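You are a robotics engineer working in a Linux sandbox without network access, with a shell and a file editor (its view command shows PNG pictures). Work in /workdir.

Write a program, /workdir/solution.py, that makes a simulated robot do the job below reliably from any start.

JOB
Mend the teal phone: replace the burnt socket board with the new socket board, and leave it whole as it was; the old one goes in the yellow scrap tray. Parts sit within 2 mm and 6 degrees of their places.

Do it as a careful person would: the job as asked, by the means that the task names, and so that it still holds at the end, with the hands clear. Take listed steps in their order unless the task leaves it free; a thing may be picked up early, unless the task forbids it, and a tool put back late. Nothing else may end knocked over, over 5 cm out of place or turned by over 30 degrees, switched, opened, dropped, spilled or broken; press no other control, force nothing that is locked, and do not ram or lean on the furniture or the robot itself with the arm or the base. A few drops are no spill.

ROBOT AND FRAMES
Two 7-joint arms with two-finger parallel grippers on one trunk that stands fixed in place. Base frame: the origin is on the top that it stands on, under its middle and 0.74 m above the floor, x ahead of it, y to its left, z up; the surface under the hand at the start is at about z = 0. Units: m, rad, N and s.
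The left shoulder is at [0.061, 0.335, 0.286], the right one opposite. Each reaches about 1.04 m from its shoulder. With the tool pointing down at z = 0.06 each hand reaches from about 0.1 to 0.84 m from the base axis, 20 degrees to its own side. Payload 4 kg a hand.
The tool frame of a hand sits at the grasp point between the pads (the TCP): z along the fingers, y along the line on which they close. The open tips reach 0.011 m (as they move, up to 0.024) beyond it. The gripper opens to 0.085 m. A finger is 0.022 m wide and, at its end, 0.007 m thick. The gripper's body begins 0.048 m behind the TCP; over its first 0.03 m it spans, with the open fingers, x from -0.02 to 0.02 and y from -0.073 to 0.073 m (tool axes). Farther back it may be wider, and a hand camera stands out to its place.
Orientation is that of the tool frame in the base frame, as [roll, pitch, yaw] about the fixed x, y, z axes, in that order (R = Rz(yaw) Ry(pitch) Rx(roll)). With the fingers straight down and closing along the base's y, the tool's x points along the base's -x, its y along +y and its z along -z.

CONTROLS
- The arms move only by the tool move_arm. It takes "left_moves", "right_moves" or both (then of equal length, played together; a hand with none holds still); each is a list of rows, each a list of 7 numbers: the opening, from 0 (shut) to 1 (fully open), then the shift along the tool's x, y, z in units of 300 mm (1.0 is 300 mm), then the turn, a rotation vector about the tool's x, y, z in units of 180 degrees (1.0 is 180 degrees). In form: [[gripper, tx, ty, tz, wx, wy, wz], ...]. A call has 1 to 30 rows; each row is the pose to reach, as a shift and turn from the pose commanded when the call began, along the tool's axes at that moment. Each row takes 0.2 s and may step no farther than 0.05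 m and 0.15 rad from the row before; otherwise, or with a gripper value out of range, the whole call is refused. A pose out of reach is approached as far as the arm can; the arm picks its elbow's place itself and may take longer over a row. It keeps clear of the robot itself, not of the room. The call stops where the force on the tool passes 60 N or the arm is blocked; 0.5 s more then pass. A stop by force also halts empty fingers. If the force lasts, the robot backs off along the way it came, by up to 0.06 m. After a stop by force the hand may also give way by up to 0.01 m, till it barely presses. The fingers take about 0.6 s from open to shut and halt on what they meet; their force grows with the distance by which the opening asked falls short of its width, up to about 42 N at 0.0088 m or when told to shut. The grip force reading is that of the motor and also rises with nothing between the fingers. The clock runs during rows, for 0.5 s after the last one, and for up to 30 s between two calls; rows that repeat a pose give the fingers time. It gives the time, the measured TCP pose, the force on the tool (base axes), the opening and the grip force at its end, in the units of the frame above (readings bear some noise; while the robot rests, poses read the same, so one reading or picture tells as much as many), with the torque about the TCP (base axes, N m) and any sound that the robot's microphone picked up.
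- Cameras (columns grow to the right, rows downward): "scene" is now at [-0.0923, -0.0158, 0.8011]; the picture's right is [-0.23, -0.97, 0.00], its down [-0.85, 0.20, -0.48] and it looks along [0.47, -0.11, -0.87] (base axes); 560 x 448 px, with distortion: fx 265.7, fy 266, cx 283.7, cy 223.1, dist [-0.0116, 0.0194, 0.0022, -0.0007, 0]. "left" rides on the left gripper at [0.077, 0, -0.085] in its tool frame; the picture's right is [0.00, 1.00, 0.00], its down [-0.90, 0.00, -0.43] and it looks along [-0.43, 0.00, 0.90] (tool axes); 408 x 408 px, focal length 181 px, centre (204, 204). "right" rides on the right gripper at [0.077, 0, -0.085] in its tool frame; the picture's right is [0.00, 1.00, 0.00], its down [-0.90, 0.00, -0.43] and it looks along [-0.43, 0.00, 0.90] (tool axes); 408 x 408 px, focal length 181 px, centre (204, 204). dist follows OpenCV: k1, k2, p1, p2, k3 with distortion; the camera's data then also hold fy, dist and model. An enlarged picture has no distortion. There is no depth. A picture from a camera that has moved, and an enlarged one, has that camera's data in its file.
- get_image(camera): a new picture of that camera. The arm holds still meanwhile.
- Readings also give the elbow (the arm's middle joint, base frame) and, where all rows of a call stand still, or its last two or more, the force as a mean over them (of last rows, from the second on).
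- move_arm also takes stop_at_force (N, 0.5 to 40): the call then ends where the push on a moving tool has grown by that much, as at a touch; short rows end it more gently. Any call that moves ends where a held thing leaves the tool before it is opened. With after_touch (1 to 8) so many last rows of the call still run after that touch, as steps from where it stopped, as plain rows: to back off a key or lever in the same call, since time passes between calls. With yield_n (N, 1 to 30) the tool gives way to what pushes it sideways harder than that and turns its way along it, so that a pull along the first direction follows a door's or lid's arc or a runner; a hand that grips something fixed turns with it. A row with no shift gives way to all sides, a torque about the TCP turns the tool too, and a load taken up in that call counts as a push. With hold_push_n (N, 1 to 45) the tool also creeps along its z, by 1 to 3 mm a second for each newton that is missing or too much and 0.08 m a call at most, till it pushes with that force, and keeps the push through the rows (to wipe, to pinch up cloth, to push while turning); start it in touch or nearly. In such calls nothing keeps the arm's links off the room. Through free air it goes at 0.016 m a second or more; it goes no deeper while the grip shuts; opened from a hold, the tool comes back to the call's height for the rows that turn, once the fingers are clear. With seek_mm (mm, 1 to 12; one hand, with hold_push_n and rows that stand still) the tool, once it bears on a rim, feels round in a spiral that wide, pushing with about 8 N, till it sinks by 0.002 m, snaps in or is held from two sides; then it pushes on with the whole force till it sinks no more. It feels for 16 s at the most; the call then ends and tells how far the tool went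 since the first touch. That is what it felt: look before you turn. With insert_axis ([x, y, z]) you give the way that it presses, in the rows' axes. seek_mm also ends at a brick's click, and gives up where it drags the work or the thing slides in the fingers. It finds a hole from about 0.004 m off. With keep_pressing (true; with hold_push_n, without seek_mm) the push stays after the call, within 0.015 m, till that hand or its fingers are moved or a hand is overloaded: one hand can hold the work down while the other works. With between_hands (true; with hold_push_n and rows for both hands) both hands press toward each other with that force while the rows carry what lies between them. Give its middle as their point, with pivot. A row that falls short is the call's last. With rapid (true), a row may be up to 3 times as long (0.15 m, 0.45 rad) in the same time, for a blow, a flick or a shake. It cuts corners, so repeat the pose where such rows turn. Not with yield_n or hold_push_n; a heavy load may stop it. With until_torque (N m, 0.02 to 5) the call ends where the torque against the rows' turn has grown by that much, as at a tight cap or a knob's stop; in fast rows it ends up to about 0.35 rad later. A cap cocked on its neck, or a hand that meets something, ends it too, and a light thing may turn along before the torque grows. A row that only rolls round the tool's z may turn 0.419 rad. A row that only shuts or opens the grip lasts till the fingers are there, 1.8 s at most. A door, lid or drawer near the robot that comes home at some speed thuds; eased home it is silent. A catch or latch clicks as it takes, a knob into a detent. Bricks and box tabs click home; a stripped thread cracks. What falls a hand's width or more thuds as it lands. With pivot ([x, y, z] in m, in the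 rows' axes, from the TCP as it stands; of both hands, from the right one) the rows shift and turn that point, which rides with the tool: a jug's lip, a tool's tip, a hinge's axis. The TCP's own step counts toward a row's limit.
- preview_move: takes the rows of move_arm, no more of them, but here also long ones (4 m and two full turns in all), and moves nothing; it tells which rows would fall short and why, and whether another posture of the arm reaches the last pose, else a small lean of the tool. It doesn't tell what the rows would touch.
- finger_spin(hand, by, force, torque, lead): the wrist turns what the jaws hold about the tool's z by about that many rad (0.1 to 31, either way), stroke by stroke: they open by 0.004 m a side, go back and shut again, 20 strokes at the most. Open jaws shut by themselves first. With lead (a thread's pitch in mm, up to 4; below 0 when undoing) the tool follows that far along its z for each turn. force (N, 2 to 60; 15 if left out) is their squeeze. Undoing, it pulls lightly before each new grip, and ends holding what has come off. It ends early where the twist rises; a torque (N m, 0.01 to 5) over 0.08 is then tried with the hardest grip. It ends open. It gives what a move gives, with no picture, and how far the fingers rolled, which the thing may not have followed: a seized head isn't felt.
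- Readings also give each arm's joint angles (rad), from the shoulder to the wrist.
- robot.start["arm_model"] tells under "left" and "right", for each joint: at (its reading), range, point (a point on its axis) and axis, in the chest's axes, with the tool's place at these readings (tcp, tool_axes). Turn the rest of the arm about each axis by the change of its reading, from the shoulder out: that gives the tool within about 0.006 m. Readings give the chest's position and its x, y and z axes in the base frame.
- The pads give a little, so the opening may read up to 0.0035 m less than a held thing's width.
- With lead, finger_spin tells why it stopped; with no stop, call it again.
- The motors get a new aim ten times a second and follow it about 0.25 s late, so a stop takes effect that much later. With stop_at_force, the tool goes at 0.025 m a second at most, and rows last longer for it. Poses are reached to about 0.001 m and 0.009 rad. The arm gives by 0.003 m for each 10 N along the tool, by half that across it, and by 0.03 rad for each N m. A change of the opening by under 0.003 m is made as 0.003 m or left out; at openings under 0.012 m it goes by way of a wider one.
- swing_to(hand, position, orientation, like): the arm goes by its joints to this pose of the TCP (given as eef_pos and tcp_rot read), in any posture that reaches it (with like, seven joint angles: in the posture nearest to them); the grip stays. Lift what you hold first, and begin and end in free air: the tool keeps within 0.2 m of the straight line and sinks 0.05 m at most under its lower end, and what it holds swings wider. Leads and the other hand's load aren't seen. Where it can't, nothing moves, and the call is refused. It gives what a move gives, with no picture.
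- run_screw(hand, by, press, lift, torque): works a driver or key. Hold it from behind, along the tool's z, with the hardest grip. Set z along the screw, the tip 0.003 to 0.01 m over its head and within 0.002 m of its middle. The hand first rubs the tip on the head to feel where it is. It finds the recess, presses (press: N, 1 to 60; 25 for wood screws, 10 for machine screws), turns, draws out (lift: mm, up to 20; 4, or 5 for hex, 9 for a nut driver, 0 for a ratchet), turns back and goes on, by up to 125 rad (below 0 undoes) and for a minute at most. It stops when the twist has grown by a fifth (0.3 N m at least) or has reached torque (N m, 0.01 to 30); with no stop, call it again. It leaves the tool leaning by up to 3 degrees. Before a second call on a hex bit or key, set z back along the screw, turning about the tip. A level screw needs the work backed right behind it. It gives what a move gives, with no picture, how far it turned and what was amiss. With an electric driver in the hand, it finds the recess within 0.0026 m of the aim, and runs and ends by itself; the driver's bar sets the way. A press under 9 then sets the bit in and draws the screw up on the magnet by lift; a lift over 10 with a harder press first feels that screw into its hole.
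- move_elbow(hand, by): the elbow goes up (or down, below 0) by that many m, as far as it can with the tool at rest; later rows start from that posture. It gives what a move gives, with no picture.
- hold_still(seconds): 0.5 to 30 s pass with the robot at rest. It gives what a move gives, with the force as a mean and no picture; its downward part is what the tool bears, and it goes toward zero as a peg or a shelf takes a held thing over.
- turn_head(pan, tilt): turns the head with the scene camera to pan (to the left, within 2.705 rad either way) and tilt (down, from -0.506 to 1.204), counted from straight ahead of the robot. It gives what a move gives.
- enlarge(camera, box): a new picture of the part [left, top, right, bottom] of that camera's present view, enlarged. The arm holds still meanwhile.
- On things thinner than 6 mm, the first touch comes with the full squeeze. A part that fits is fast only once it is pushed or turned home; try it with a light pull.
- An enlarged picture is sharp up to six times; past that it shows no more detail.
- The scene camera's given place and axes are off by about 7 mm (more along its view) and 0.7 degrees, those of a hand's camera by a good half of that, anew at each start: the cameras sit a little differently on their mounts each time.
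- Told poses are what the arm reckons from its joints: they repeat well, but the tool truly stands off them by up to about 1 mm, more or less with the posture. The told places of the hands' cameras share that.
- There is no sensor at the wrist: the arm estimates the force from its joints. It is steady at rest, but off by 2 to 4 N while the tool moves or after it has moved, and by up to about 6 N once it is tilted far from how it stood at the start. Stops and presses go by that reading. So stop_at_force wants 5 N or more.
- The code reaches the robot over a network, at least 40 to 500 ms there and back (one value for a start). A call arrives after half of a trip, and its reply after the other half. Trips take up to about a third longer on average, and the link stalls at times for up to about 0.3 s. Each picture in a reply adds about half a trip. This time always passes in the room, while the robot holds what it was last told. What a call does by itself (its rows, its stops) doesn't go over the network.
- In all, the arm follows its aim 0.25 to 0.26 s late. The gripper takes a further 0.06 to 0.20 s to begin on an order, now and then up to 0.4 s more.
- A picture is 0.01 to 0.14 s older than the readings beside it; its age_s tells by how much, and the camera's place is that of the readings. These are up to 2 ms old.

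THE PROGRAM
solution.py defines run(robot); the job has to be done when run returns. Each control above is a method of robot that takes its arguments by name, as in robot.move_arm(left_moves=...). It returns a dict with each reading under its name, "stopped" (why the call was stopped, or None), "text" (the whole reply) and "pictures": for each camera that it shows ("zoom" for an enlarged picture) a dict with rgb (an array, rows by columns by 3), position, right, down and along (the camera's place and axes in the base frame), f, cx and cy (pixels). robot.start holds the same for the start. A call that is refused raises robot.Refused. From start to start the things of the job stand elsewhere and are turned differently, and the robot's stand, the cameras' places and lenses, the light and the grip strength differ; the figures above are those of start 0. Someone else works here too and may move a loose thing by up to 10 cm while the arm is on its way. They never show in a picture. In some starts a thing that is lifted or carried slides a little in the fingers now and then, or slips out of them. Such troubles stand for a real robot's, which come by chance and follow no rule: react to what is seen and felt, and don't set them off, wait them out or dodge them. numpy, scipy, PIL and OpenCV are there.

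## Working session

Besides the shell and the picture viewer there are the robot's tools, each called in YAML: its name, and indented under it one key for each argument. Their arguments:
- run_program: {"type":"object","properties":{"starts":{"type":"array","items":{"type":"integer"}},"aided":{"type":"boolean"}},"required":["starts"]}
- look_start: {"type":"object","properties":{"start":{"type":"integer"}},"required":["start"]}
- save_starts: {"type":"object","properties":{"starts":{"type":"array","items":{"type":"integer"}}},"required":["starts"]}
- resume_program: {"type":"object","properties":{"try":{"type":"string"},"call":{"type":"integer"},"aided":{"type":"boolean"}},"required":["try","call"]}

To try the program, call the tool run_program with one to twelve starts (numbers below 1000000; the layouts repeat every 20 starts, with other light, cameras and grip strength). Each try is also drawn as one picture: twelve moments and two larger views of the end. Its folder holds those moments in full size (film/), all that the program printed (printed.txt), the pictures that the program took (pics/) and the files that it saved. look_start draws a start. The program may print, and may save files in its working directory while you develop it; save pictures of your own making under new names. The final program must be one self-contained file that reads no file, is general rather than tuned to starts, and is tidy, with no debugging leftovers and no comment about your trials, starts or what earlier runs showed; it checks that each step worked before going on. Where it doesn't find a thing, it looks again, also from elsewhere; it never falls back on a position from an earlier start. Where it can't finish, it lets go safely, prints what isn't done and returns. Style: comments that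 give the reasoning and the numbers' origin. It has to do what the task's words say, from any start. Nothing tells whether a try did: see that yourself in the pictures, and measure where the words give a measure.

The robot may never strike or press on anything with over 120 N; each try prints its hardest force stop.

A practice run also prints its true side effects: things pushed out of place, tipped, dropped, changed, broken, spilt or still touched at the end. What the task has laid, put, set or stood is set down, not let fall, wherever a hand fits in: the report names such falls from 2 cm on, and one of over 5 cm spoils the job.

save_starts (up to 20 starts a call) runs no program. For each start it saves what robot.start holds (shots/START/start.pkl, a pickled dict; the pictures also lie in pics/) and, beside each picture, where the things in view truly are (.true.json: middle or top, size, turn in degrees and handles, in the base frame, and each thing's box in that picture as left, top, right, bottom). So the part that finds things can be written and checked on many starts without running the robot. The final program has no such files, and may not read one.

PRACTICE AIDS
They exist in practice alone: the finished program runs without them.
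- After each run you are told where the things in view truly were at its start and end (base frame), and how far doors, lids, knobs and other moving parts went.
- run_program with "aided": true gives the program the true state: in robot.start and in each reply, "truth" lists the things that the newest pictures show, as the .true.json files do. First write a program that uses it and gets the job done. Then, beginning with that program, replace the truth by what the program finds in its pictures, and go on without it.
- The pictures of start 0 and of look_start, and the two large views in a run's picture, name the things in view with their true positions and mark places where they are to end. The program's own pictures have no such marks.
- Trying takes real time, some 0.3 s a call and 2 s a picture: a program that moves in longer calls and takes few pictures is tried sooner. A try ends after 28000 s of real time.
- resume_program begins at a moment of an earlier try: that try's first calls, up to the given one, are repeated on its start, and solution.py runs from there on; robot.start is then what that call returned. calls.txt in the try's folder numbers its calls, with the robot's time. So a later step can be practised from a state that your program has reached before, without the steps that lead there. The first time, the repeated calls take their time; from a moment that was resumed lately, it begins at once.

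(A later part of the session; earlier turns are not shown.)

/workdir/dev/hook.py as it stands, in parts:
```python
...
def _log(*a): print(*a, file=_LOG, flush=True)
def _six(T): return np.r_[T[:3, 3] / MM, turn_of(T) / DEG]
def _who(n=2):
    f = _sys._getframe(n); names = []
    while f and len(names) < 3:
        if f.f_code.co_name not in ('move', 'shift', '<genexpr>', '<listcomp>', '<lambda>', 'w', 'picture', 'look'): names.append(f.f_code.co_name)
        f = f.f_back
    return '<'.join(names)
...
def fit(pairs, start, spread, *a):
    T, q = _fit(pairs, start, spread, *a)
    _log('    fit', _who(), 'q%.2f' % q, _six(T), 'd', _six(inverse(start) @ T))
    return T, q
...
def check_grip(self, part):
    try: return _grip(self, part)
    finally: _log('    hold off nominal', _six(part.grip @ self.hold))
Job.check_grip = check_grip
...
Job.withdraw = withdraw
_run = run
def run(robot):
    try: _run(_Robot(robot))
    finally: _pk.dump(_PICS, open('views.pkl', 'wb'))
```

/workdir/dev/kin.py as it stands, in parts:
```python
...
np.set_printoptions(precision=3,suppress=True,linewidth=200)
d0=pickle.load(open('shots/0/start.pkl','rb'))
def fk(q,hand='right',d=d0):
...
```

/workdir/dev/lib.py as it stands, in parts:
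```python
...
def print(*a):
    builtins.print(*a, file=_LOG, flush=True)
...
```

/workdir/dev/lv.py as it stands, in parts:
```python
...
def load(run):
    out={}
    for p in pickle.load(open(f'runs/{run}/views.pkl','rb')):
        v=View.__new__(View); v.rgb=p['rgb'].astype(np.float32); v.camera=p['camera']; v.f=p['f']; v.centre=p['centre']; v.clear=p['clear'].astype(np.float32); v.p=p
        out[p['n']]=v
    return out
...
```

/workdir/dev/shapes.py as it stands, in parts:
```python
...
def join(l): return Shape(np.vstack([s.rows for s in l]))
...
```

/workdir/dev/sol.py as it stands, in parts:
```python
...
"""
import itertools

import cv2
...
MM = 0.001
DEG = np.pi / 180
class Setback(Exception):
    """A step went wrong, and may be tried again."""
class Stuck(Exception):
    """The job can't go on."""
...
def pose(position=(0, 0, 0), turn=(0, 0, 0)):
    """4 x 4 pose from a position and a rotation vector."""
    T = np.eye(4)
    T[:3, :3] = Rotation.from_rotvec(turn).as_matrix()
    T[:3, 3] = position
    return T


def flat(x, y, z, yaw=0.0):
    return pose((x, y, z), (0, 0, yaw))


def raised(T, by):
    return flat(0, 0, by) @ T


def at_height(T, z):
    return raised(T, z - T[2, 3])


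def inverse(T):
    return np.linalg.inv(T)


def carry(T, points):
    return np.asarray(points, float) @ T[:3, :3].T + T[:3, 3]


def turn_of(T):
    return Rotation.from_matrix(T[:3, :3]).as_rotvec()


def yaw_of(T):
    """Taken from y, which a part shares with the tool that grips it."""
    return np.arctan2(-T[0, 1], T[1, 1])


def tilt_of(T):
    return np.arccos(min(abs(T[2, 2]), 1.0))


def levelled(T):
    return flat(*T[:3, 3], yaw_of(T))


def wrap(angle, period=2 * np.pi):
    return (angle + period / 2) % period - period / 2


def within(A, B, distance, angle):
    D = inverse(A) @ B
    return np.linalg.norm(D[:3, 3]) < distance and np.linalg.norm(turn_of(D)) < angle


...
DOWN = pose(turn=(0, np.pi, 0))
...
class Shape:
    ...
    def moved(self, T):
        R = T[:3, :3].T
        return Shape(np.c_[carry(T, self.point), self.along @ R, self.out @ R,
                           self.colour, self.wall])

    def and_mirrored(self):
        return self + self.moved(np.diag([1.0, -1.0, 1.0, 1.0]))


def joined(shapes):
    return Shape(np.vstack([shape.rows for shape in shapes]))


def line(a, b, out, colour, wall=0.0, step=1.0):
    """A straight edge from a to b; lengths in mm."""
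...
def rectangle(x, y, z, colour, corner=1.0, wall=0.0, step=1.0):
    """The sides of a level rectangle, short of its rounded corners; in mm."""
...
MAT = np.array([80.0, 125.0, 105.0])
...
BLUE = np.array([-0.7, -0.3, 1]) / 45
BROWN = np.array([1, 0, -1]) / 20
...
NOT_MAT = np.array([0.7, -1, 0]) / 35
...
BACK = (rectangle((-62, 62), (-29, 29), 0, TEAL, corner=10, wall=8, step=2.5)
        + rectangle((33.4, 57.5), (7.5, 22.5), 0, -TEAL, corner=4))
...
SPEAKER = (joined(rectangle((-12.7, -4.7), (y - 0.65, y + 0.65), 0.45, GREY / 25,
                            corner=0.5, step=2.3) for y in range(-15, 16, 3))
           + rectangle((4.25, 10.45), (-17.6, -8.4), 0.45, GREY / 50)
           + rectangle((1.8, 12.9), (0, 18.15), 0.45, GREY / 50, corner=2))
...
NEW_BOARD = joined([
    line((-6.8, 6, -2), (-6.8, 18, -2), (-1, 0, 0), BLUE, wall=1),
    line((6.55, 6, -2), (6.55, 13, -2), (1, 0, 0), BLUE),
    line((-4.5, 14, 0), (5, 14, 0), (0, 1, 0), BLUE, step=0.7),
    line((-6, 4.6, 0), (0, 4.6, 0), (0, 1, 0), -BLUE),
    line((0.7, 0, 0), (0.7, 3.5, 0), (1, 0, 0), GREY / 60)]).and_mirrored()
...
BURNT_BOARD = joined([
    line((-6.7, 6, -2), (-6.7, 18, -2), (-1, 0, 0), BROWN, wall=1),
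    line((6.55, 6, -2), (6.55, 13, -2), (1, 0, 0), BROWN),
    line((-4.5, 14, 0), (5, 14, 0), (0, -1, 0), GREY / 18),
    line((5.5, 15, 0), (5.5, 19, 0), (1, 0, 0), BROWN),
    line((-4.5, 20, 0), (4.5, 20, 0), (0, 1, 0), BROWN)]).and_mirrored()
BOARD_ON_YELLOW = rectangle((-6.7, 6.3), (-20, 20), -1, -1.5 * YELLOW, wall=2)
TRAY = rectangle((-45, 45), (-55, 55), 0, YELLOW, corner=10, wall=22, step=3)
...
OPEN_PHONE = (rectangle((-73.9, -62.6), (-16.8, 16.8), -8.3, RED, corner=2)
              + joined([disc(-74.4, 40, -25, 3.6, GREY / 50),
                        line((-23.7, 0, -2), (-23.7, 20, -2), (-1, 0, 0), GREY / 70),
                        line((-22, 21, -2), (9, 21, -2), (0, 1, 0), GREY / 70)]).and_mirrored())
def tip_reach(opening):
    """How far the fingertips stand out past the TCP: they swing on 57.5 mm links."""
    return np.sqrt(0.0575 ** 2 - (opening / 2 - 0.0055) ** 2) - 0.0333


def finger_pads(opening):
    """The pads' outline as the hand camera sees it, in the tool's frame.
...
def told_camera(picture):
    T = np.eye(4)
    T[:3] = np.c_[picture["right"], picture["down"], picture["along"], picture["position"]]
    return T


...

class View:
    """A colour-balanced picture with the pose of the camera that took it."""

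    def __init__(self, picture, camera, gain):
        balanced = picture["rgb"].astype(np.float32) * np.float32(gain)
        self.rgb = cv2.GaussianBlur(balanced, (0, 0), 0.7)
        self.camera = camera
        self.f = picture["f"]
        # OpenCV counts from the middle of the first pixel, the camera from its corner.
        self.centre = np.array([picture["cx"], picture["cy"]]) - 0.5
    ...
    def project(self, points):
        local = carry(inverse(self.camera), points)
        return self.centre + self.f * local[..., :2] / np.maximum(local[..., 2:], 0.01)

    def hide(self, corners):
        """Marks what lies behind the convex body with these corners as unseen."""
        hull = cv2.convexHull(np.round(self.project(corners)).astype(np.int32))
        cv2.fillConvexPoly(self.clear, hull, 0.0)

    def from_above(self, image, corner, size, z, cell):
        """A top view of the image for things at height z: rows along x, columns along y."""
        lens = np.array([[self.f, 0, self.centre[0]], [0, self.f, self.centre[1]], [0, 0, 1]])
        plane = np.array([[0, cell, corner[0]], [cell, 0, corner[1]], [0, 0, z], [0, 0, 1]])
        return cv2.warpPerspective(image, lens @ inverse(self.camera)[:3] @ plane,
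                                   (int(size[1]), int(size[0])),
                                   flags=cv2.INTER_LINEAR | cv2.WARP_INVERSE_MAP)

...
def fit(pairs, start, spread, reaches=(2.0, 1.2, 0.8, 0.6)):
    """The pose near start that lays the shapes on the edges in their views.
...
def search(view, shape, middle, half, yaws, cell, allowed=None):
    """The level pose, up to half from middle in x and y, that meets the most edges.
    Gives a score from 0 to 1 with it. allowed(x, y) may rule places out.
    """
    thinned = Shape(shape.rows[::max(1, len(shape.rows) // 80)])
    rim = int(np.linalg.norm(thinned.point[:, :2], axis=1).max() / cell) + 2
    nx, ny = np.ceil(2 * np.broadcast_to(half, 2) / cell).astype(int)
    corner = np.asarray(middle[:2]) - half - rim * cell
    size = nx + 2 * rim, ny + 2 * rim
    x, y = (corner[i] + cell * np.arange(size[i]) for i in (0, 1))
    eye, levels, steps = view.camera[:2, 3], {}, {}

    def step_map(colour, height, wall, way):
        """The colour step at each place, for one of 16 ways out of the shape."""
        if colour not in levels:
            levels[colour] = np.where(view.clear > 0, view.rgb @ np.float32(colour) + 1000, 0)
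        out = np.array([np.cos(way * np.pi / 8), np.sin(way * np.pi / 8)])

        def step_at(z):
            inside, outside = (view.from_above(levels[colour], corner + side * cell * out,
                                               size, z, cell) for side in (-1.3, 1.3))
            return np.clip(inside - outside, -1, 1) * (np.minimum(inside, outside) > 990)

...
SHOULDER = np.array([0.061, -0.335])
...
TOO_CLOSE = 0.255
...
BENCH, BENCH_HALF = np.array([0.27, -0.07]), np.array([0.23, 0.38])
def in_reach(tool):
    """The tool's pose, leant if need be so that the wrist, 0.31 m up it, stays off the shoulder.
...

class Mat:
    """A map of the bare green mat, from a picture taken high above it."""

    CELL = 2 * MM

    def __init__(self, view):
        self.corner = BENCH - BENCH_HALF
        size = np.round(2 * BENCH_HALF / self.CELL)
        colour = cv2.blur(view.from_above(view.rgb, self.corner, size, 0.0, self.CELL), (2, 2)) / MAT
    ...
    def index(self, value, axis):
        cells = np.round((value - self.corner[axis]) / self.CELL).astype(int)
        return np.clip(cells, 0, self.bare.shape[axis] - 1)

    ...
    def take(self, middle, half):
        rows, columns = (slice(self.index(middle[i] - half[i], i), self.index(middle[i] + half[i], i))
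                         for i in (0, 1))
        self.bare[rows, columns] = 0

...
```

View /workdir/pics/a.png

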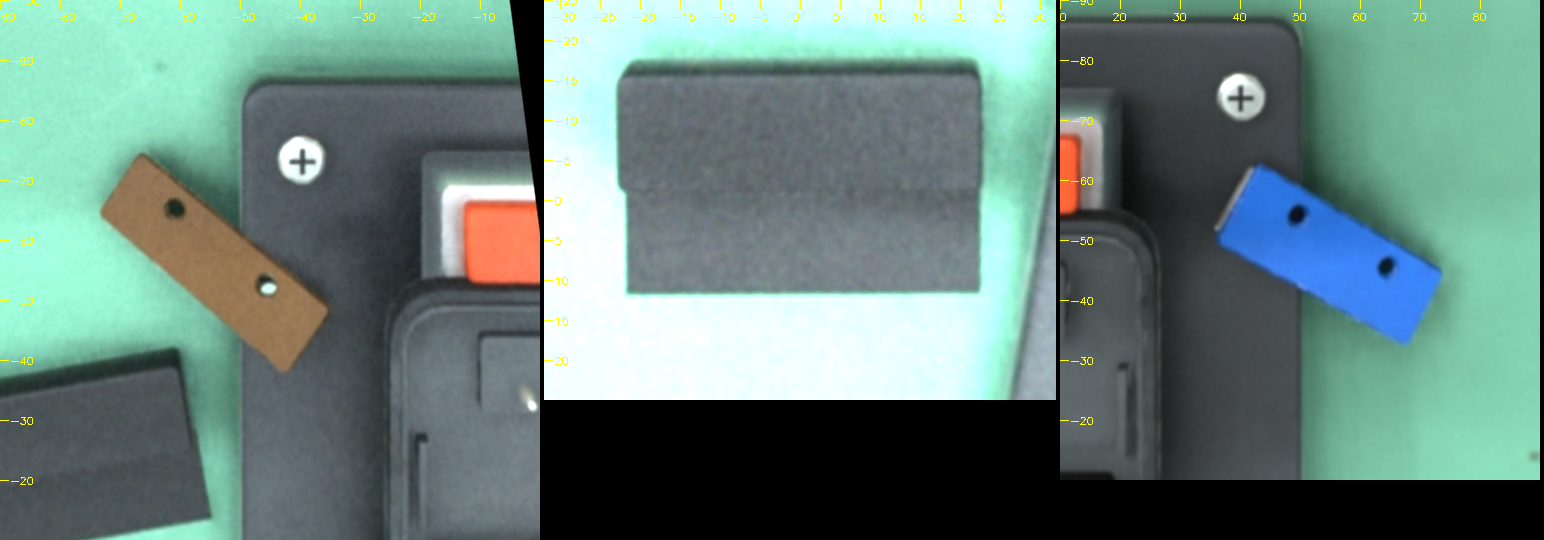

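```bash
cd /workdir && cp dev/sol.py dev/sol_v2.py && python3 - <<'E'
s=open('dev/sol.py').read()
def rep(a,b,n=1):
    global s
    assert s.count(a)==n,(s.count(a),a)
    s=s.replace(a,b)
rep("import itertools\n","import copy\nimport itertools\n")
rep("line((-4.5, 14, 0), (5, 14, 0), (0, 1, 0), BLUE, step=0.7),\n    line((-6, 4.6, 0), (0, 4.6, 0), (0, 1, 0), -BLUE),",
    "line((-4.5, 13.9, 0), (5, 13.9, 0), (0, 1, 0), BLUE, step=0.7),\n    line((-6, 4.55, 0), (0, 4.55, 0), (0, 1, 0), -BLUE),")
rep('''BOARD_ON_YELLOW = rectangle(''','''# A part that has fallen may show its underside; its frame is then on that face.
SPEAKER_UNDERSIDE = joined([
    line((-15, 0, 0), (-15, 21, 0), (-1, 0, 0), NOT_MAT, wall=6),
    line((-14, 23, 0), (-1, 23, 0), (0, 1, 0), NOT_MAT, wall=6),
    line((2, 23, -4.3), (14, 23, -4.3), (0, 1, 0), NOT_MAT, wall=1.7),
    line((15, 0, -4.3), (15, 21, -4.3), (1, 0, 0), NOT_MAT, wall=1.7)]).and_mirrored()
NEW_UNDERSIDE = rectangle((-6.7, 6.7), (-20, 20), 0, BLUE, wall=1)
BURNT_UNDERSIDE = rectangle((-6.7, 6.7), (-20, 20), 0, BROWN, wall=1)
BOARD_ON_YELLOW = rectangle(''')
rep('''    def hide(self, corners):
        """Marks what lies behind the convex body with these corners as unseen."""
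        hull = cv2.convexHull(np.round(self.project(corners)).astype(np.int32))
        cv2.fillConvexPoly(self.clear, hull, 0.0)
''','''    def without(self, corners):
        """This view, with what lies behind the convex body with these corners as unseen."""
        view = copy.copy(self)
        view.clear = fill(self.clear.copy(), self.project(corners), 0)
        return view
''')
rep('''class View:
''','''def fill(image, pixels, value):
    """Paints the convex hull of these pixels."""
    return cv2.fillConvexPoly(image, cv2.convexHull(np.round(pixels).astype(np.int32)), value)


class View:
''')
rep('''    eye, levels, steps = view.camera[:2, 3], {}, {}
''','''    eye, levels, steps = view.camera[:2, 3], {}, {}
    # An edge is blurred over some three pixels.
    aside = max(1.3 * cell, 1.5 * (view.camera[2, 3] - middle[2]) / view.f)
''')
rep("corner + side * cell * out,\n                                               size, z, cell) for side in (-1.3, 1.3))",
    "corner + side * aside * out,\n                                               size, z, cell) for side in (-1, 1))")

a=s.index('class Mat:')
s=s[:a]+'''def block(x, y, z=(0, 0)):
    """The corners of a box that spans these ranges, given in mm."""
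    return np.array(list(itertools.product(x, y, z))) * MM


def overlap(a, b):
    """Whether two convex bodies with these corners overlap as seen from above."""
    a, b = (cv2.convexHull(np.float32(corners[:, :2] / MM)) for corners in (a, b))
    return cv2.intersectConvexConvex(a, b)[0] > 0


# In the phone's frame: the holder's plate, and the phone between the holder's jaws.
PLATE, CRADLE = block((-86, 86), (-50, 50), (-35, -27)), block((-77, 77), (-29, 29), (-35, -2))
# The gripper's body and its camera, in a level frame at the TCP. They clear the
# things of this job, but not the taller ones on the bench.
GRIPPER = [block((-30, 30), (-75, 75)), block((-100, 0), (-30, 30))]


class Mat:
    """A map of the bare green mat, from a picture taken high above it."""

    CELL = 2 * MM

    def __init__(self, view):
        self.corner = BENCH - BENCH_HALF
        size = np.round(2 * BENCH_HALF / self.CELL)
        colour = cv2.blur(view.from_above(view.rgb, self.corner, size, 0.0, self.CELL), (2, 2)) / MAT
        # Shade changes the mat's brightness, but its hue by less than a tenth.
        light = colour.mean(2)
        bare = (np.ptp(colour, axis=2) < 0.14 * light) & (light > 0.45) & (light < 1.6)
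        self.covered = 1 - cv2.medianBlur(bare.astype(np.uint8), 5)
        # Whatever covers the mat counts as tall till it is known to be low.
        self.tall = self.covered.copy()
        # Things up to 0.14 m wide stand on the mat; the leaflet, which shows
        # pictures of the same things, is wider and stays outside.
        disk = cv2.getStructuringElement(cv2.MORPH_ELLIPSE, (71, 71))
        padded = np.pad(1 - self.covered, 40)
        self.extent = cv2.morphologyEx(padded, cv2.MORPH_CLOSE, disk)[40:-40, 40:-40] > 0

    def spans(self, x, y):
        return self.extent[tuple(np.clip(np.round((v - low) / self.CELL).astype(int), 0, n - 1)
                                 for v, low, n in zip((x, y), self.corner, self.extent.shape))]

    def paint(self, image, corners, value):
        fill(image, ((corners[:, :2] - self.corner) / self.CELL)[:, ::-1], value)

    def in_the_way(self, image, bodies, yaw):
        """The places at which one of the bodies, turned by yaw, meets the image's marks."""
        n = int(max(np.linalg.norm(body[:, :2], axis=1).max() for body in bodies) / self.CELL) + 1
        stencil = np.zeros((2 * n + 1, 2 * n + 1), np.uint8)
        for body in bodies:
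            fill(stencil, n + carry(flat(0, 0, 0, yaw), body)[:, 1::-1] / self.CELL, 1)
        return cv2.dilate(image, stencil, borderValue=1)

    def free_spot(self, bodies, yaws, near, room, taken=()):
        """A level pose close to near with bare mat under the bodies, or None.

        The gripper has space there, and room metres to spare if they are to be had.
        """
        covered = self.covered.copy()
        for corners in taken:
            self.paint(covered, corners, 1)
        x, y = self.corner[:, None, None] + self.CELL * np.indices(covered.shape)
        reachable = np.hypot(x - SHOULDER[0], y - SHOULDER[1]) > TOO_CLOSE + 0.01
        best = -1.0, None
        for yaw in yaws:
            blocked = self.in_the_way(covered, bodies, yaw) | self.in_the_way(self.tall, GRIPPER, yaw)
            spare = cv2.distanceTransform(1 - blocked, cv2.DIST_L2, 3) * self.CELL
            # A millimetre to spare is worth 20 mm of way, or 15 degrees of turn.
            merit = np.minimum(spare, room) - 0.05 * np.hypot(x - near[0], y - near[1]) - 0.004 * abs(yaw)
            merit[(blocked > 0) | ~reachable] = -1
            cell = np.unravel_index(merit.argmax(), merit.shape)
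            if merit[cell] > best[0]:
                best = merit[cell], flat(x[cell], y[cell], 0, yaw)
        return best[1]


class Thing:
    """Something to be found by its shape; size is in mm along its x, y and z.

    faces holds the shapes that it may show, the usual one first.
    """

    def __init__(self, name, faces, size):
        self.name, self.faces, self.face = name, faces, faces[0]
        self.size = np.multiply(size, MM)
        self.radius = np.hypot(*self.size[:2]) / 2
        self.pose = None

    def corners(self, T, margin=0.0):
        x, y = self.size[:2] / 2 + margin
        return carry(T, list(itertools.product((-x, x), (-y, y), (-self.size[2], 0))))

    def yaws(self, about=0.0, span=np.pi):
        """Steps that move its ends by 2.5 mm, which the search tolerates."""
        n = int(np.ceil(span * self.radius / (2.5 * MM)))
        return about + np.linspace(-span, span, 2 * n + 1)


class Part(Thing):
    """A part of the phone, gripped across its y.

    seat is its x and z in the phone, grip the x at which the fingers take it and
    the depth of their tips under its top, gap the room on either side of it
    between the open fingers, and thumb the x at which to press it till it snaps;
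    all in mm.
    """

    def __init__(self, name, faces, size, seat, grip, gap, thumb=None):
        super().__init__(name, faces, size)
        self.width = self.size[1]
        self.opening = self.width + 2 * gap * MM
        self.seat = flat(seat[0] * MM, 0, seat[1] * MM)
        self.grip = flat(grip[0] * MM, 0, tip_reach(self.width) - grip[1] * MM) @ DOWN
        self.thumb = None if thumb is None else flat(thumb * MM, 0, tip_reach(0)) @ DOWN
        # Whether it has been put into its seat, and pressed home if it snaps.
        self.fitted = False

    def footprint(self, hold):
        """The part and the open fingertips, in a level frame at the TCP."""
        y = self.opening / 2 / MM + 8
        return [self.corners(DOWN @ hold), block((-12, 12), (-y, y))]


# ---------------------------------------------------------------- moving

FULL_OPENING = 0.085


class Hand:
    """One arm: at is where its TCP is, aim where it was last sent.

    held is the part in the fingers, and hold its pose in the tool's frame.
    """

    def __init__(self, robot, side):
        self.robot, self.side = robot, side
        self.read(robot.start)
        self.aim, self.opening = self.at, FULL_OPENING
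        self.held = self.hold = None

    def read(self, reply):
        self.at = pose(reply[self.side + "_eef_pos"],
                       Rotation.from_euler("xyz", reply[self.side + "_tcp_rot"]).as_rotvec())
        self.width = reply[self.side + "_grip_width"]
        self.force = np.array(reply[self.side + "_force"])
        self.heard = " ".join(l for l in reply["text"].splitlines() if l.startswith("heard"))

    def move(self, target, step=0.04, **guard):
        """Goes straight to target, step metres a row; tells whether it ran to the end."""
        way = inverse(self.aim) @ target
        shift, turn = way[:3, 3], turn_of(way)
        # A row may turn by 0.15 rad, and a call may have 30 rows.
        n = max(1, int(np.ceil(max(np.linalg.norm(shift) / step, np.linalg.norm(turn) / 0.12))))
        share = min(1.0, 30 / n)
        rows = [[self.opening / FULL_OPENING, *(shift * k / n / 0.3).tolist(),
                 *(turn * k / n / np.pi).tolist()] for k in range(1, min(n, 30) + 1)]
        reply = self.robot.move_arm(**{self.side + "_moves": rows}, **guard)
        self.read(reply)
        ended = not (reply["stopped"] or "out of reach" in reply["text"])
        self.aim = self.aim @ pose(shift * share, turn * share) if ended else self.at
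        if abs(self.force[2]) < 6:
            # In free air the tool stands off its aim by friction, which is new with each
            # move, and by what the aim was misjudged at a stop; so it is heeded in part.
            off = inverse(self.aim) @ self.at
            self.aim = self.aim @ pose(0.4 * off[:3, 3], 0.4 * turn_of(off))
        # Empty fingers close by the 12 mm that they were told to squeeze.
        if self.held and self.width < self.held.width - 5 * MM:
            part, self.held = self.held, None
            part.pose = at_height(levelled(self.at @ self.hold), part.size[2])
            raise Setback(f"the {part.name} slipped out of the fingers")
        return ended and (share == 1.0 or self.move(target, step, **guard))

    def fingers(self, opening):
        self.opening = opening
        self.move(self.aim)

    def shift(self, by, step=0.04, **guard):
        return self.move(pose(by) @ self.aim, step, **guard)

    def lower(self, z, step, force):
        """Goes down to z, or till it touches; tells how far above z it ends.

        The force reading wanders by a few newtons, so a stop counts as a touch
        only once the hand gets no farther.
        """
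        for _ in range(3):
            before = self.at[2, 3]
            if self.shift((0, 0, z - before), step, stop_at_force=force):
                break
            if self.at[2, 3] < z + 1.5 * MM or self.at[2, 3] > before - 1.0 * MM:
                break
        return self.at[2, 3] - z

    def let_go(self):
        part, self.held = self.held, None
        part.pose = levelled(self.at @ self.hold)
        self.fingers(part.opening)

    def swing(self, target, posture):
        self.read(self.robot.swing_to(
            hand=self.side, position=target[:3, 3].tolist(), like=posture,
            orientation=Rotation.from_matrix(target[:3, :3]).as_euler("xyz").tolist()))
        self.aim = target


# ---------------------------------------------------------------- the job

PHONE_TOP, PARTS_BOARD, TRAY_RIM, TRAY_FLOOR = 0.035, 0.013, 0.022, 0.004
# The rim of the open body lies this far under the phone's top, and stops the fingertips.
BODY_RIM = 5 * MM
# What a loose part may lie on: the mat or tray, the parts board or holder, the phone.
SUPPORTS = np.array([0.001, 0.011, 0.029])
# At this TCP height a carried part clears the phone by 7 mm or more, and has
# less than 5 cm to fall if it slips.
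CARRY_HEIGHT = 0.066
EMPTY_HEIGHT = 0.075
# At this one the fingertips also clear the power bank's parts, which stand 86 mm high.
SAFE_HEIGHT = 0.12
# Places to look from; the first one shows the whole working stretch of the bench.
LOOKOUTS = [(0.29, -0.06), (0.22, 0.0), (0.32, -0.2), (0.3, 0.1)]
LOOKOUT_HEIGHT = 0.27
# Turned by more than this, the hand camera would swing toward the leaflet.
MOST_YAW = 100 * DEG
YAWS = np.arange(-90, 91, 15) * DEG
GOOD_FIT = 0.7


def facing(yaw):
    """This yaw of the tool, or the opposite one if that is the one it can take."""
    return wrap(yaw) if abs(wrap(yaw)) < MOST_YAW else wrap(yaw + np.pi)


class Job:
    def __init__(self, robot):
        self.robot = robot
        self.hand = Hand(robot, "right")
        self.whole = robot.start["pictures"]["right"]
        self.mount = inverse(self.hand.at) @ told_camera(self.whole)
        self.correction, self.gain = np.eye(4), np.ones(3)
        self.mat = self.phone = None
        # The back is taken above the body, which is as wide. The loudspeaker is
        # taken short of the battery, and it and the boards down to the body's rim.
        self.back = Part("phone back", [BACK], (124, 58, 8), (0, 0), (0, 6), 7, thumb=0)
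        self.speaker = Part("loudspeaker", [SPEAKER, SPEAKER_UNDERSIDE], (30, 46, 6),
                            (-42, -2), (1.5, 4), 4, thumb=5)
        self.burnt = Part("burnt board", [BURNT_BOARD, BURNT_UNDERSIDE, BOARD_ON_YELLOW], (14, 40, 3),
                          (-51, -3), (0, 3), 4)
        self.new = Part("new board", [NEW_BOARD, NEW_UNDERSIDE], (14, 40, 3), (-51, -3), (0, 3.4), 4)
        self.tray = Thing("scrap tray", [TRAY], (90, 110, 22))

    def travel(self, target, opening=None):
        """Goes up clear of the phone and across to target; from on high it comes down last."""
        hand = self.hand
        clear = CARRY_HEIGHT if hand.held else EMPTY_HEIGHT
        if hand.at[2, 3] < clear - 2 * MM:
            hand.shift((0, 0, clear - hand.at[2, 3]), 0.01)
        if opening is not None:
            hand.opening = opening
        if target[2, 3] < SAFE_HEIGHT - 0.01 < hand.at[2, 3]:
            hand.move(at_height(target, SAFE_HEIGHT))
            hand.move(target, 0.01, stop_at_force=10)
        else:
            hand.move(target, 0.025 if hand.held else 0.04)
        if not within(hand.at, target, 5 * MM, 3 * DEG):
            raise Setback("the arm didn't get to its place")

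    # ------------------------------------------------------------ looking

    def picture(self, box=None):
        if box is None:
            return self.robot.get_image(camera="right")["pictures"]["right"]
        return self.robot.enlarge(camera="right", box=[int(v) for v in box])["pictures"]["zoom"]

    def box_around(self, point, half):
        """The square of the hand camera's picture that spans half metres around point."""
        size = self.whole["rgb"].shape[0]
        local = carry(inverse(self.hand.at @ self.mount @ self.correction), point)
        scale = self.whole["f"] / local[2]
        # Past six times, an enlargement shows no more.
        reach = round(np.clip(half * scale, size / 12, size / 2))
        u, v = np.clip(np.round(size / 2 + scale * local[:2]), reach, size - reach)
        return u - reach, v - reach, u + reach, v + reach

    def look(self, box=None):
        picture = self.picture(box)
        view = View(picture, told_camera(picture) @ self.correction, self.gain)
        y, z = self.hand.width / 2, tip_reach(self.hand.width)
        section = [(y, z), (y + 0.007, z), (y + 0.03, z - 0.015), (y + 0.04, z - 0.06), (y, z - 0.06)]
        for side in (-1, 1):
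            view = view.without(carry(self.hand.at, [(x, side * a, b) for x in (-0.0115, 0.0115)
                                                     for a, b in section]))
        return view

    def sight(self, view, face):
        """The view and shape by which to find a face."""
        if face is SPEAKER_UNDERSIDE:
            # It is as black as the holder, whose edges would be taken for its own.
            view = view.without(carry(self.phone, np.vstack([PLATE * (1.02, 1.03, 1), CRADLE])))
        return view, face

    def overlook(self, x, y):
        """The whole view from a lookout, and its two enlarged halves."""
        self.travel(flat(x, y, LOOKOUT_HEIGHT) @ DOWN, FULL_OPENING)
        size = self.whole["rgb"].shape[0]
        # Beyond the upper 56 % of the picture lie only the gripper and the leaflet.
        part = round(0.56 * size)
        return [self.look()] + [self.look((left, 0, left + part, part)) for left in (0, size - part)]

    def scan(self, views, thing, heights, ruled_out=()):
        """Where the thing seems to be in the views from a lookout, or None."""
        mat = Mat(views[0])

        def allowed(x, y):
            mask = mat.spans(x, y)
            for T in ruled_out:
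                mask = mask & (np.hypot(x - T[0, 3], y - T[1, 3]) > 0.025)
            return mask

        cell = max(1.2 * MM, thing.radius / 45)
        score, T = max((search(*self.sight(view, face), (*BENCH, z), BENCH_HALF, thing.yaws(), cell, allowed)
                        for view in (views[:1] if thing.radius > 0.04 else views[1:])
                        for face in thing.faces for z in heights), key=lambda found: found[0])
        return T if score > 0.4 else None

    def recognise(self, part, near):
        """Looks for the part around a place, whichever way up and however tilted; or None."""
        self.travel(in_reach(flat(*near[:2, 3], SAFE_HEIGHT) @ DOWN), FULL_OPENING)
        view = self.look(self.box_around(near[:3, 3], part.radius + 0.06))
        best = GOOD_FIT, None, part.face
        for face, z in itertools.product(part.faces, part.size[2] + SUPPORTS):
            sight = self.sight(view, face)
            score, rough = search(*sight, (*near[:2, 3], z), 0.055, part.yaws(), max(MM, part.radius / 45))
            if score < 0.3:
                continue
            for tilt in [(0, 0, 0), (0.3, 0, 0), (-0.3, 0, 0), (0, 0.3, 0), (0, -0.3, 0)]:
                T, share = fit([sight], rough @ pose(turn=tilt), (5, 5, 5, 12, 12, 8),
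                               (4, 3, 2, 1.5, 1, 0.8, 0.6))
                if share > best[0]:
                    best = share, T, face
        _, T, part.face = best
        return T

    def guesses(self, part):
        """Yields where the part may be: where it was, around there, then anywhere."""
        if part.pose is not None:
            yield part.pose
            yield self.recognise(part, part.pose)
        # From afar the two boards look alike.
        ruled_out = [self.burnt.pose] if part is self.new else []
        for lookout in LOOKOUTS:
            views = self.overlook(*lookout)
            for _ in range(2):
                place = self.scan(views, part, part.size[2] + SUPPORTS, ruled_out)
                if place is None:
                    break
                yield self.recognise(part, place)
                ruled_out.append(place)

    def spot(self, part, guess):
        """Looks from 30 mm above the grip. Sets the part's pose and gives the view, or None."""
        height = max((guess @ part.grip)[2, 3] + 0.03, EMPTY_HEIGHT)
        self.travel(in_reach(flat(*guess[:2, 3], height, facing(yaw_of(guess))) @ DOWN), part.opening)
        view = self.look(self.box_around(guess[:3, 3], part.radius + 0.018))
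        sight = self.sight(view, part.face)
        _, rough = search(*sight, guess[:3, 3], 0.012, part.yaws(yaw_of(guess), 10 * DEG), 0.7 * MM)
        T, share = max((fit([sight], start, (3, 3, 3, 5, 5, 4)) for start in (guess, rough)),
                       key=lambda found: found[1])
        if share < GOOD_FIT:
            return None
        part.pose = T
        if part is not self.back and self.in_seat(part, 5 * MM, 5 * MM, 10 * DEG):
            self.check_phone(view)
        return view

    def find(self, part):
        """Ends above the part, with its pose fresh from the view that it gives."""
        for guess in self.guesses(part):
            view = None if guess is None else self.spot(part, guess)
            if view is not None:
                return view
        raise Setback(f"the {part.name} isn't to be seen")

    def find_tray(self):
        for lookout in LOOKOUTS:
            self.tray.pose = self.scan(self.overlook(*lookout), self.tray, [TRAY_RIM])
            if self.tray.pose is not None:
                return
        raise Stuck("the scrap tray isn't to be seen")

    def check_phone(self, view):
        """Takes the open phone's pose anew, since the arm's own reckoning drifts by up to 1 mm."""
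        T, share = fit([(view, OPEN_PHONE)], self.phone, (1, 1, 0.5, 0.02, 0.02, 0.3))
        if share > GOOD_FIT:
            self.phone = levelled(T)

    def settle(self, part, view):
        """Makes the part's pose exact where it lies level, and on a support of known height.

        One picture tells a small part's height only to a millimetre or so.
        """
        if tilt_of(part.pose) > 4 * DEG:
            return
        heights = self.phone[2, 3] - PHONE_TOP + part.size[2] + np.array([0.0, PARTS_BOARD])
        if self.in_seat(part, 4 * MM, 4 * MM, 8 * DEG):
            heights = np.array([(self.phone @ part.seat)[2, 3]])
        z = heights[abs(heights - part.pose[2, 3]).argmin()]
        part.pose = levelled(part.pose)
        if abs(z - part.pose[2, 3]) < 2 * MM:
            part.pose, _ = fit([self.sight(view, part.face)], at_height(part.pose, z),
                               (2, 2, 0.2, 0.05, 0.05, 2))

    # ------------------------------------------------------------ how a part lies

    def in_seat(self, part, aside, above, angle):
        off = inverse(self.phone @ part.seat) @ part.pose
        return (part.face is part.faces[0] and np.linalg.norm(off[:2, 3]) < aside
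                and off[2, 3] < above and np.linalg.norm(turn_of(off)) < angle)

    def is_home(self, part):
        return part.fitted and self.in_seat(part, 1.5 * MM, 1.4 * MM, 4 * DEG)

    def on_holder(self, part):
        return overlap(part.corners(part.pose), carry(self.phone, PLATE))

    def on_mat(self, part):
        return (part.pose[2, 3] < part.size[2] + 3.5 * MM and tilt_of(part.pose) < 5 * DEG
                and not self.on_holder(part))

    def in_tray(self, part):
        return part.face is BOARD_ON_YELLOW and part.pose[2, 3] < TRAY_RIM - 8 * MM

    # ------------------------------------------------------------ getting ready

    def get_ready(self):
        """Moves the left arm aside and gives the right one a roomy posture."""
        left = Hand(self.robot, "left")
        for hand in (left, self.hand):
            # The hands start above the leaflet, which is 0.265 m high and leans away.
            hand.shift((-0.03, 0, 0.35 - hand.at[2, 3]))
        left.shift(np.array([0.35, 0.4, 0.35]) - left.at[:3, 3])
        # With the elbow up and out, no joint comes near its limit over the bench.
        self.hand.swing(flat(0.33, -0.15, 0.35) @ DOWN, [-0.6, 0.38, -1.6, 1.66, 0.38, 1.5, 2.1])
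        self.travel(flat(*LOOKOUTS[0], LOOKOUT_HEIGHT) @ DOWN, FULL_OPENING)
        rgb = self.picture()["rgb"]
        # The mat fills most of the picture's upper middle, so it is the median there.
        height, width = rgb.shape[:2]
        self.gain = MAT / np.median(rgb[:height * 2 // 5, width // 6:-width // 6], (0, 1))

    def map_bench(self):
        """Maps the mat, and notes where the phone, the tray and the new board roughly are."""
        heights = {self.back: PHONE_TOP, self.tray: TRAY_RIM, self.new: PARTS_BOARD + 3 * MM}
        for lookout in LOOKOUTS:
            views = self.overlook(*lookout)
            self.mat = self.mat or Mat(views[0])
            for thing, z in heights.items():
                if thing.pose is None:
                    thing.pose = self.scan(views, thing, [z])
            if all(thing.pose is not None for thing in heights):
                break
        if self.back.pose is None:
            raise Stuck("the teal phone isn't to be seen")
        # The margins take in the holder and the parts board, and the lookout's slant.
        for thing, margin in ((self.back, 0.04), (self.tray, 0.025), (self.new, 0.045)):
            if thing.pose is not None:
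                self.mat.paint(self.mat.tall, thing.corners(thing.pose, margin), 0)

    def calibrate(self):
        """Measures how the camera truly sits, from the fingers' outline against bare mat."""
        # The camera looks ahead at a slant, so the mat behind the pads lies farther on.
        backdrop, tried = block((-12, 95), (-42, 42)), []
        for _ in range(3):
            spot = self.mat.free_spot([backdrop], YAWS, BENCH, 0.015, tried)
            if spot is None:
                break
            self.travel(at_height(spot, EMPTY_HEIGHT) @ DOWN, 0.058)
            self.hand.lower(0.05, 0.01, 10)
            pairs = []
            for opening in (0.058, 0.04, 0.024):
                self.hand.fingers(opening)
                picture = self.picture(self.box_around(self.hand.at[:3, 3], opening / 2 + 0.022))
                pads = finger_pads(self.hand.width).moved(inverse(told_camera(picture)) @ self.hand.at)
                pairs.append((View(picture, np.eye(4), self.gain), pads))
            # The camera's told place is off by about 4 mm and 0.4 degrees.
            T, share = fit(pairs, np.eye(4), (4, 4, 4, 0.4, 0.4, 0.4), (10, 8, 5, 3, 1.5, 0.8, 0.6))
            if share > GOOD_FIT:
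                self.correction = inverse(T)
                return
            tried.append(carry(spot, backdrop / 4))
        raise Stuck("the fingers can't be made out in the hand camera")

    def find_phone(self):
        self.find(self.back)
        self.phone = levelled(self.back.pose)
        self.speaker.pose, self.burnt.pose = (self.phone @ p.seat for p in (self.speaker, self.burnt))

    # ------------------------------------------------------------ a part that lies badly

    def free_spot(self, part, bodies, yaws, near, room, tried=()):
        """A spot on the mat that keeps off the other things of the job, as they now lie."""
        others = [thing.corners(thing.pose, 3 * MM)
                  for thing in (self.back, self.speaker, self.burnt, self.new, self.tray)
                  if thing is not part and thing.pose is not None]
        return self.mat.free_spot(bodies, yaws, near, room, others + list(tried))

    def wipe(self, part, start, way, floor=0.0):
        """Puts the fingertips down at start and draws them along way, to push or drag the part.

        The pads grip a level part better than the mat does.
        """
        hand = self.hand
        across = np.ptp(part.corners(part.pose)[:, :2] @ (way[1], -way[0])) / np.linalg.norm(way)
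        opening = 0.04 if across > 0.09 else 0.0
        # The fingers' narrow sides lead, and so does the camera if it can.
        yaw = facing(np.arctan2(-way[1], -way[0]))
        self.travel(in_reach(flat(*start, EMPTY_HEIGHT, yaw) @ DOWN), opening)
        if hand.lower(floor + tip_reach(opening) - 2 * MM, 2 * MM, 6) > 0.7 * MM:
            # The arm's give makes this a push of 5 N.
            hand.shift((0, 0, -1.5 * MM))
        hand.shift((*way, 0), 3 * MM, stop_at_force=20)
        part.pose = at_height(levelled(pose((*way / 2, 0)) @ part.pose), part.size[2])

    def wipe_off_holder(self, part):
        """Wipes outward over the holder's plate, as close to the phone as the fingers fit."""
        x, y, _ = carry(inverse(self.phone), part.pose[:3, 3])
        corners = carry(inverse(self.phone), part.corners(part.pose))
        out, floor = np.array([0, np.sign(y), 0]), 0.0
        if abs(y) < 0.025:
            out, start = np.array([np.sign(x), 0, 0]), (np.sign(x) * 0.091, y, 0)
        elif corners[:, 2].max() > 0:
            # It leans on the phone: first pass just over the battery, from behind its edge.
            start, floor = (x, np.sign(y) * 0.005, 0), self.phone[2, 3] + 1.5 * MM
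        else:
            start = (x, np.sign(y) * 0.043, 0)
        way = self.phone[:3, :3] @ out * (0.04 if floor else 0.02)
        self.wipe(part, carry(self.phone, start)[:2], way[:2], floor)

    def lay_right(self, part):
        """Moves a part that lies where the fingers can't take it; tells whether it did."""
        x, y, z = carry(inverse(self.phone), part.pose[:3, 3])
        middle = part.pose[:2, 3]
        if abs(x) < 0.077 and abs(y) < 0.029 and z > -0.012:
            return False
        if self.on_holder(part):
            self.wipe_off_holder(part)
            return True
        if tilt_of(part.pose) > 7 * DEG:
            downhill = part.pose[:2, 2] / np.linalg.norm(part.pose[:2, 2])
            uphill = ((middle - part.corners(part.pose)[:, :2]) @ downhill).max()
            self.wipe(part, middle - downhill * (uphill + 5 * MM), downhill * 0.02)
            return True
        if self.on_mat(part):
            spot = self.free_spot(part, part.footprint(inverse(part.grip)),
                                  [facing(yaw_of(part.pose))], middle, 2 * MM)
            if spot is not None and 5 * MM < np.linalg.norm(spot[:2, 3] - middle) < 0.06:
                way = spot[:2, 3] - middle
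                self.wipe(part, middle, way * (1 + 3 * MM / np.linalg.norm(way)))
                return True
        return False

    # ------------------------------------------------------------ handling

    def pick(self, part):
        hand = self.hand
        tool = part.pose @ part.grip
        tool = in_reach(tool @ pose(turn=(0, 0, facing(yaw_of(tool)) - yaw_of(tool))))
        if not hand.move(raised(tool, 7 * MM), 0.01, stop_at_force=10):
            raise Setback(f"the fingers didn't get down to the {part.name}")
        hand.move(raised(tool, 4 * MM), 2 * MM, stop_at_force=8)
        if hand.lower(tool[2, 3], 2 * MM, 7) > 1.5 * MM:
            raise Setback(f"the fingers met something above the {part.name}")
        # 12 mm under its width gives the hardest grip.
        hand.fingers(part.width - 12 * MM)
        if abs(hand.width - part.width) > 3 * MM:
            raise Setback(f"the fingers missed the {part.name}")
        hand.hold = inverse(hand.at) @ part.pose
        self.check_grip(part)
        hand.held, part.fitted = part, False
        # The arm gives by 3 mm for 10 N, so 12 mm is a pull of up to 40 N on the catches.
        hand.shift((0, 0, 12 * MM), 1.5 * MM)

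    def check_grip(self, part):
        """Measures how the part lies in the fingers; gives the view of what is around it."""
        hand = self.hand
        expected = hand.at @ hand.hold
        view = self.look(self.box_around(expected[:3, 3] - (0, 0, 4 * MM), part.radius + 0.018))
        _, rough = search(view, part.face, expected[:3, 3], 0.012, [yaw_of(expected)], 0.7 * MM)
        # Flat pads fix y, roll and yaw; the part can only slide in x and z, and pitch.
        T, share = max((fit([(view, part.face)], start, (3, 1, 0.6, 1, 2, 1))
                        for start in (expected, rough)), key=lambda found: found[1])
        if share < GOOD_FIT:
            raise Setback(f"the {part.name} isn't to be made out in the fingers")
        hand.hold = inverse(hand.at) @ T
        return view.without(part.corners(T))

    def set_down(self, floor):
        """Lowers the held part onto a surface at this height; tells whether it got there."""
        hand = self.hand
        tips = carry(hand.at, [(x, 0, tip_reach(hand.width)) for x in (-0.006, 0.006)])
        lowest = min(hand.held.corners(hand.at @ hand.hold)[:, 2].min(), tips[:, 2].min())
        touch = hand.at[2, 3] - (lowest - floor)
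        hand.lower(touch + 5 * MM, 0.01, 9)
        return hand.lower(touch - 2 * MM, 1.5 * MM, 6) < 7 * MM

    def park(self, part):
        """Lays the held part level on bare mat."""
        hand = self.hand
        tool = inverse(hand.hold)
        tool = flat(0, 0, 0, -yaw_of(tool)) @ tool
        tool[:3, 3] = 0, 0, CARRY_HEIGHT
        bodies, tried = part.footprint(DOWN @ tool @ hand.hold), []
        for _ in range(4):
            spot = self.free_spot(part, bodies, YAWS, hand.at[:2, 3], 0.02, tried)
            if spot is None:
                break
            self.travel(spot @ tool)
            if self.set_down(0.0):
                hand.let_go()
                return
            tried.append(carry(spot, bodies[0]))
        raise Setback(f"no place on the mat took the {part.name}")

    def over_tray(self):
        """The tool's pose over the tray's middle: closing along its length, or fit to lean."""
        x, y = self.tray.pose[:2, 3]
        away = np.array([x, y]) - SHOULDER
        yaw = wrap(yaw_of(self.tray.pose), np.pi)
        if np.linalg.norm(away) < TOO_CLOSE:
            yaw = np.arctan2(away[1], away[0])
        return in_reach(flat(x, y, CARRY_HEIGHT, yaw) @ DOWN)

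    def scrap(self, part):
        """Sets the held board down in the tray, which may have been moved meanwhile."""
        tray = self.tray
        for _ in range(4):
            self.travel(self.over_tray())
            score, seen = search(self.look(), TRAY, tray.pose[:3, 3], 0.13, tray.yaws(), 1.5 * MM)
            if score < 0.4:
                tray.pose = None
                raise Setback("the scrap tray has gone from its place")
            moved, tray.pose = np.linalg.norm(seen[:2, 3] - tray.pose[:2, 3]), seen
            if moved < 0.01 and self.set_down(TRAY_FLOOR):
                self.hand.let_go()
                part.face = BOARD_ON_YELLOW
                return
        raise Setback("the burnt board didn't get down into the tray")

    def check_square(self, part):
        """A part goes into its seat only if it is held about as planned."""
        off = part.grip @ self.hand.hold
        if (abs(off[0, 3]) > max(4 * MM, part.size[0] / 8) or abs(off[2, 3]) > 3.5 * MM
                or np.linalg.norm(turn_of(off)) > 7 * DEG):
            raise Setback(f"the {part.name} sits askew in the fingers")

    def insert(self, part):
        """Lowers the held part into its seat and lets go of it."""
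        hand = self.hand
        self.check_square(part)
        self.travel(at_height(self.phone @ part.seat @ part.grip, CARRY_HEIGHT))
        # The pins take a board that is up to 1.2 mm off, so the retries step by 0.9 mm.
        for nudge in [(0, 0), (0, 0), (0.9, 0), (-0.9, 0), (0, 0.9), (0, -0.9)]:
            hand.move(raised(self.phone @ part.seat @ part.grip, 9 * MM), 0.01, stop_at_force=10)
            view = self.check_grip(part)
            self.check_square(part)
            if part is not self.back:
                self.check_phone(view)
            lies = levelled(DOWN @ hand.hold)
            tool = self.phone @ part.seat @ flat(*np.multiply(nudge, MM), 0) @ inverse(lies) @ DOWN
            # The board's pins stand 3.7 mm high, so it is lined up just above them.
            hand.move(raised(tool, 5 * MM), 2 * MM, stop_at_force=8)
            hand.move(at_height(tool, hand.aim[2, 3] - 1 * MM), 2 * MM, stop_at_force=8)
            hand.lower(tool[2, 3] - 1.5 * MM, 1.2 * MM, 6)
            # Catches hold a part 1.2 mm up; on a rim or on the pins' points it stays 3 mm up.
            tips = hand.at[2, 3] - tip_reach(hand.width)
            if (hand.at[2, 3] - tool[2, 3] < (2.2 if part.thumb is not None else 1.5) * MM
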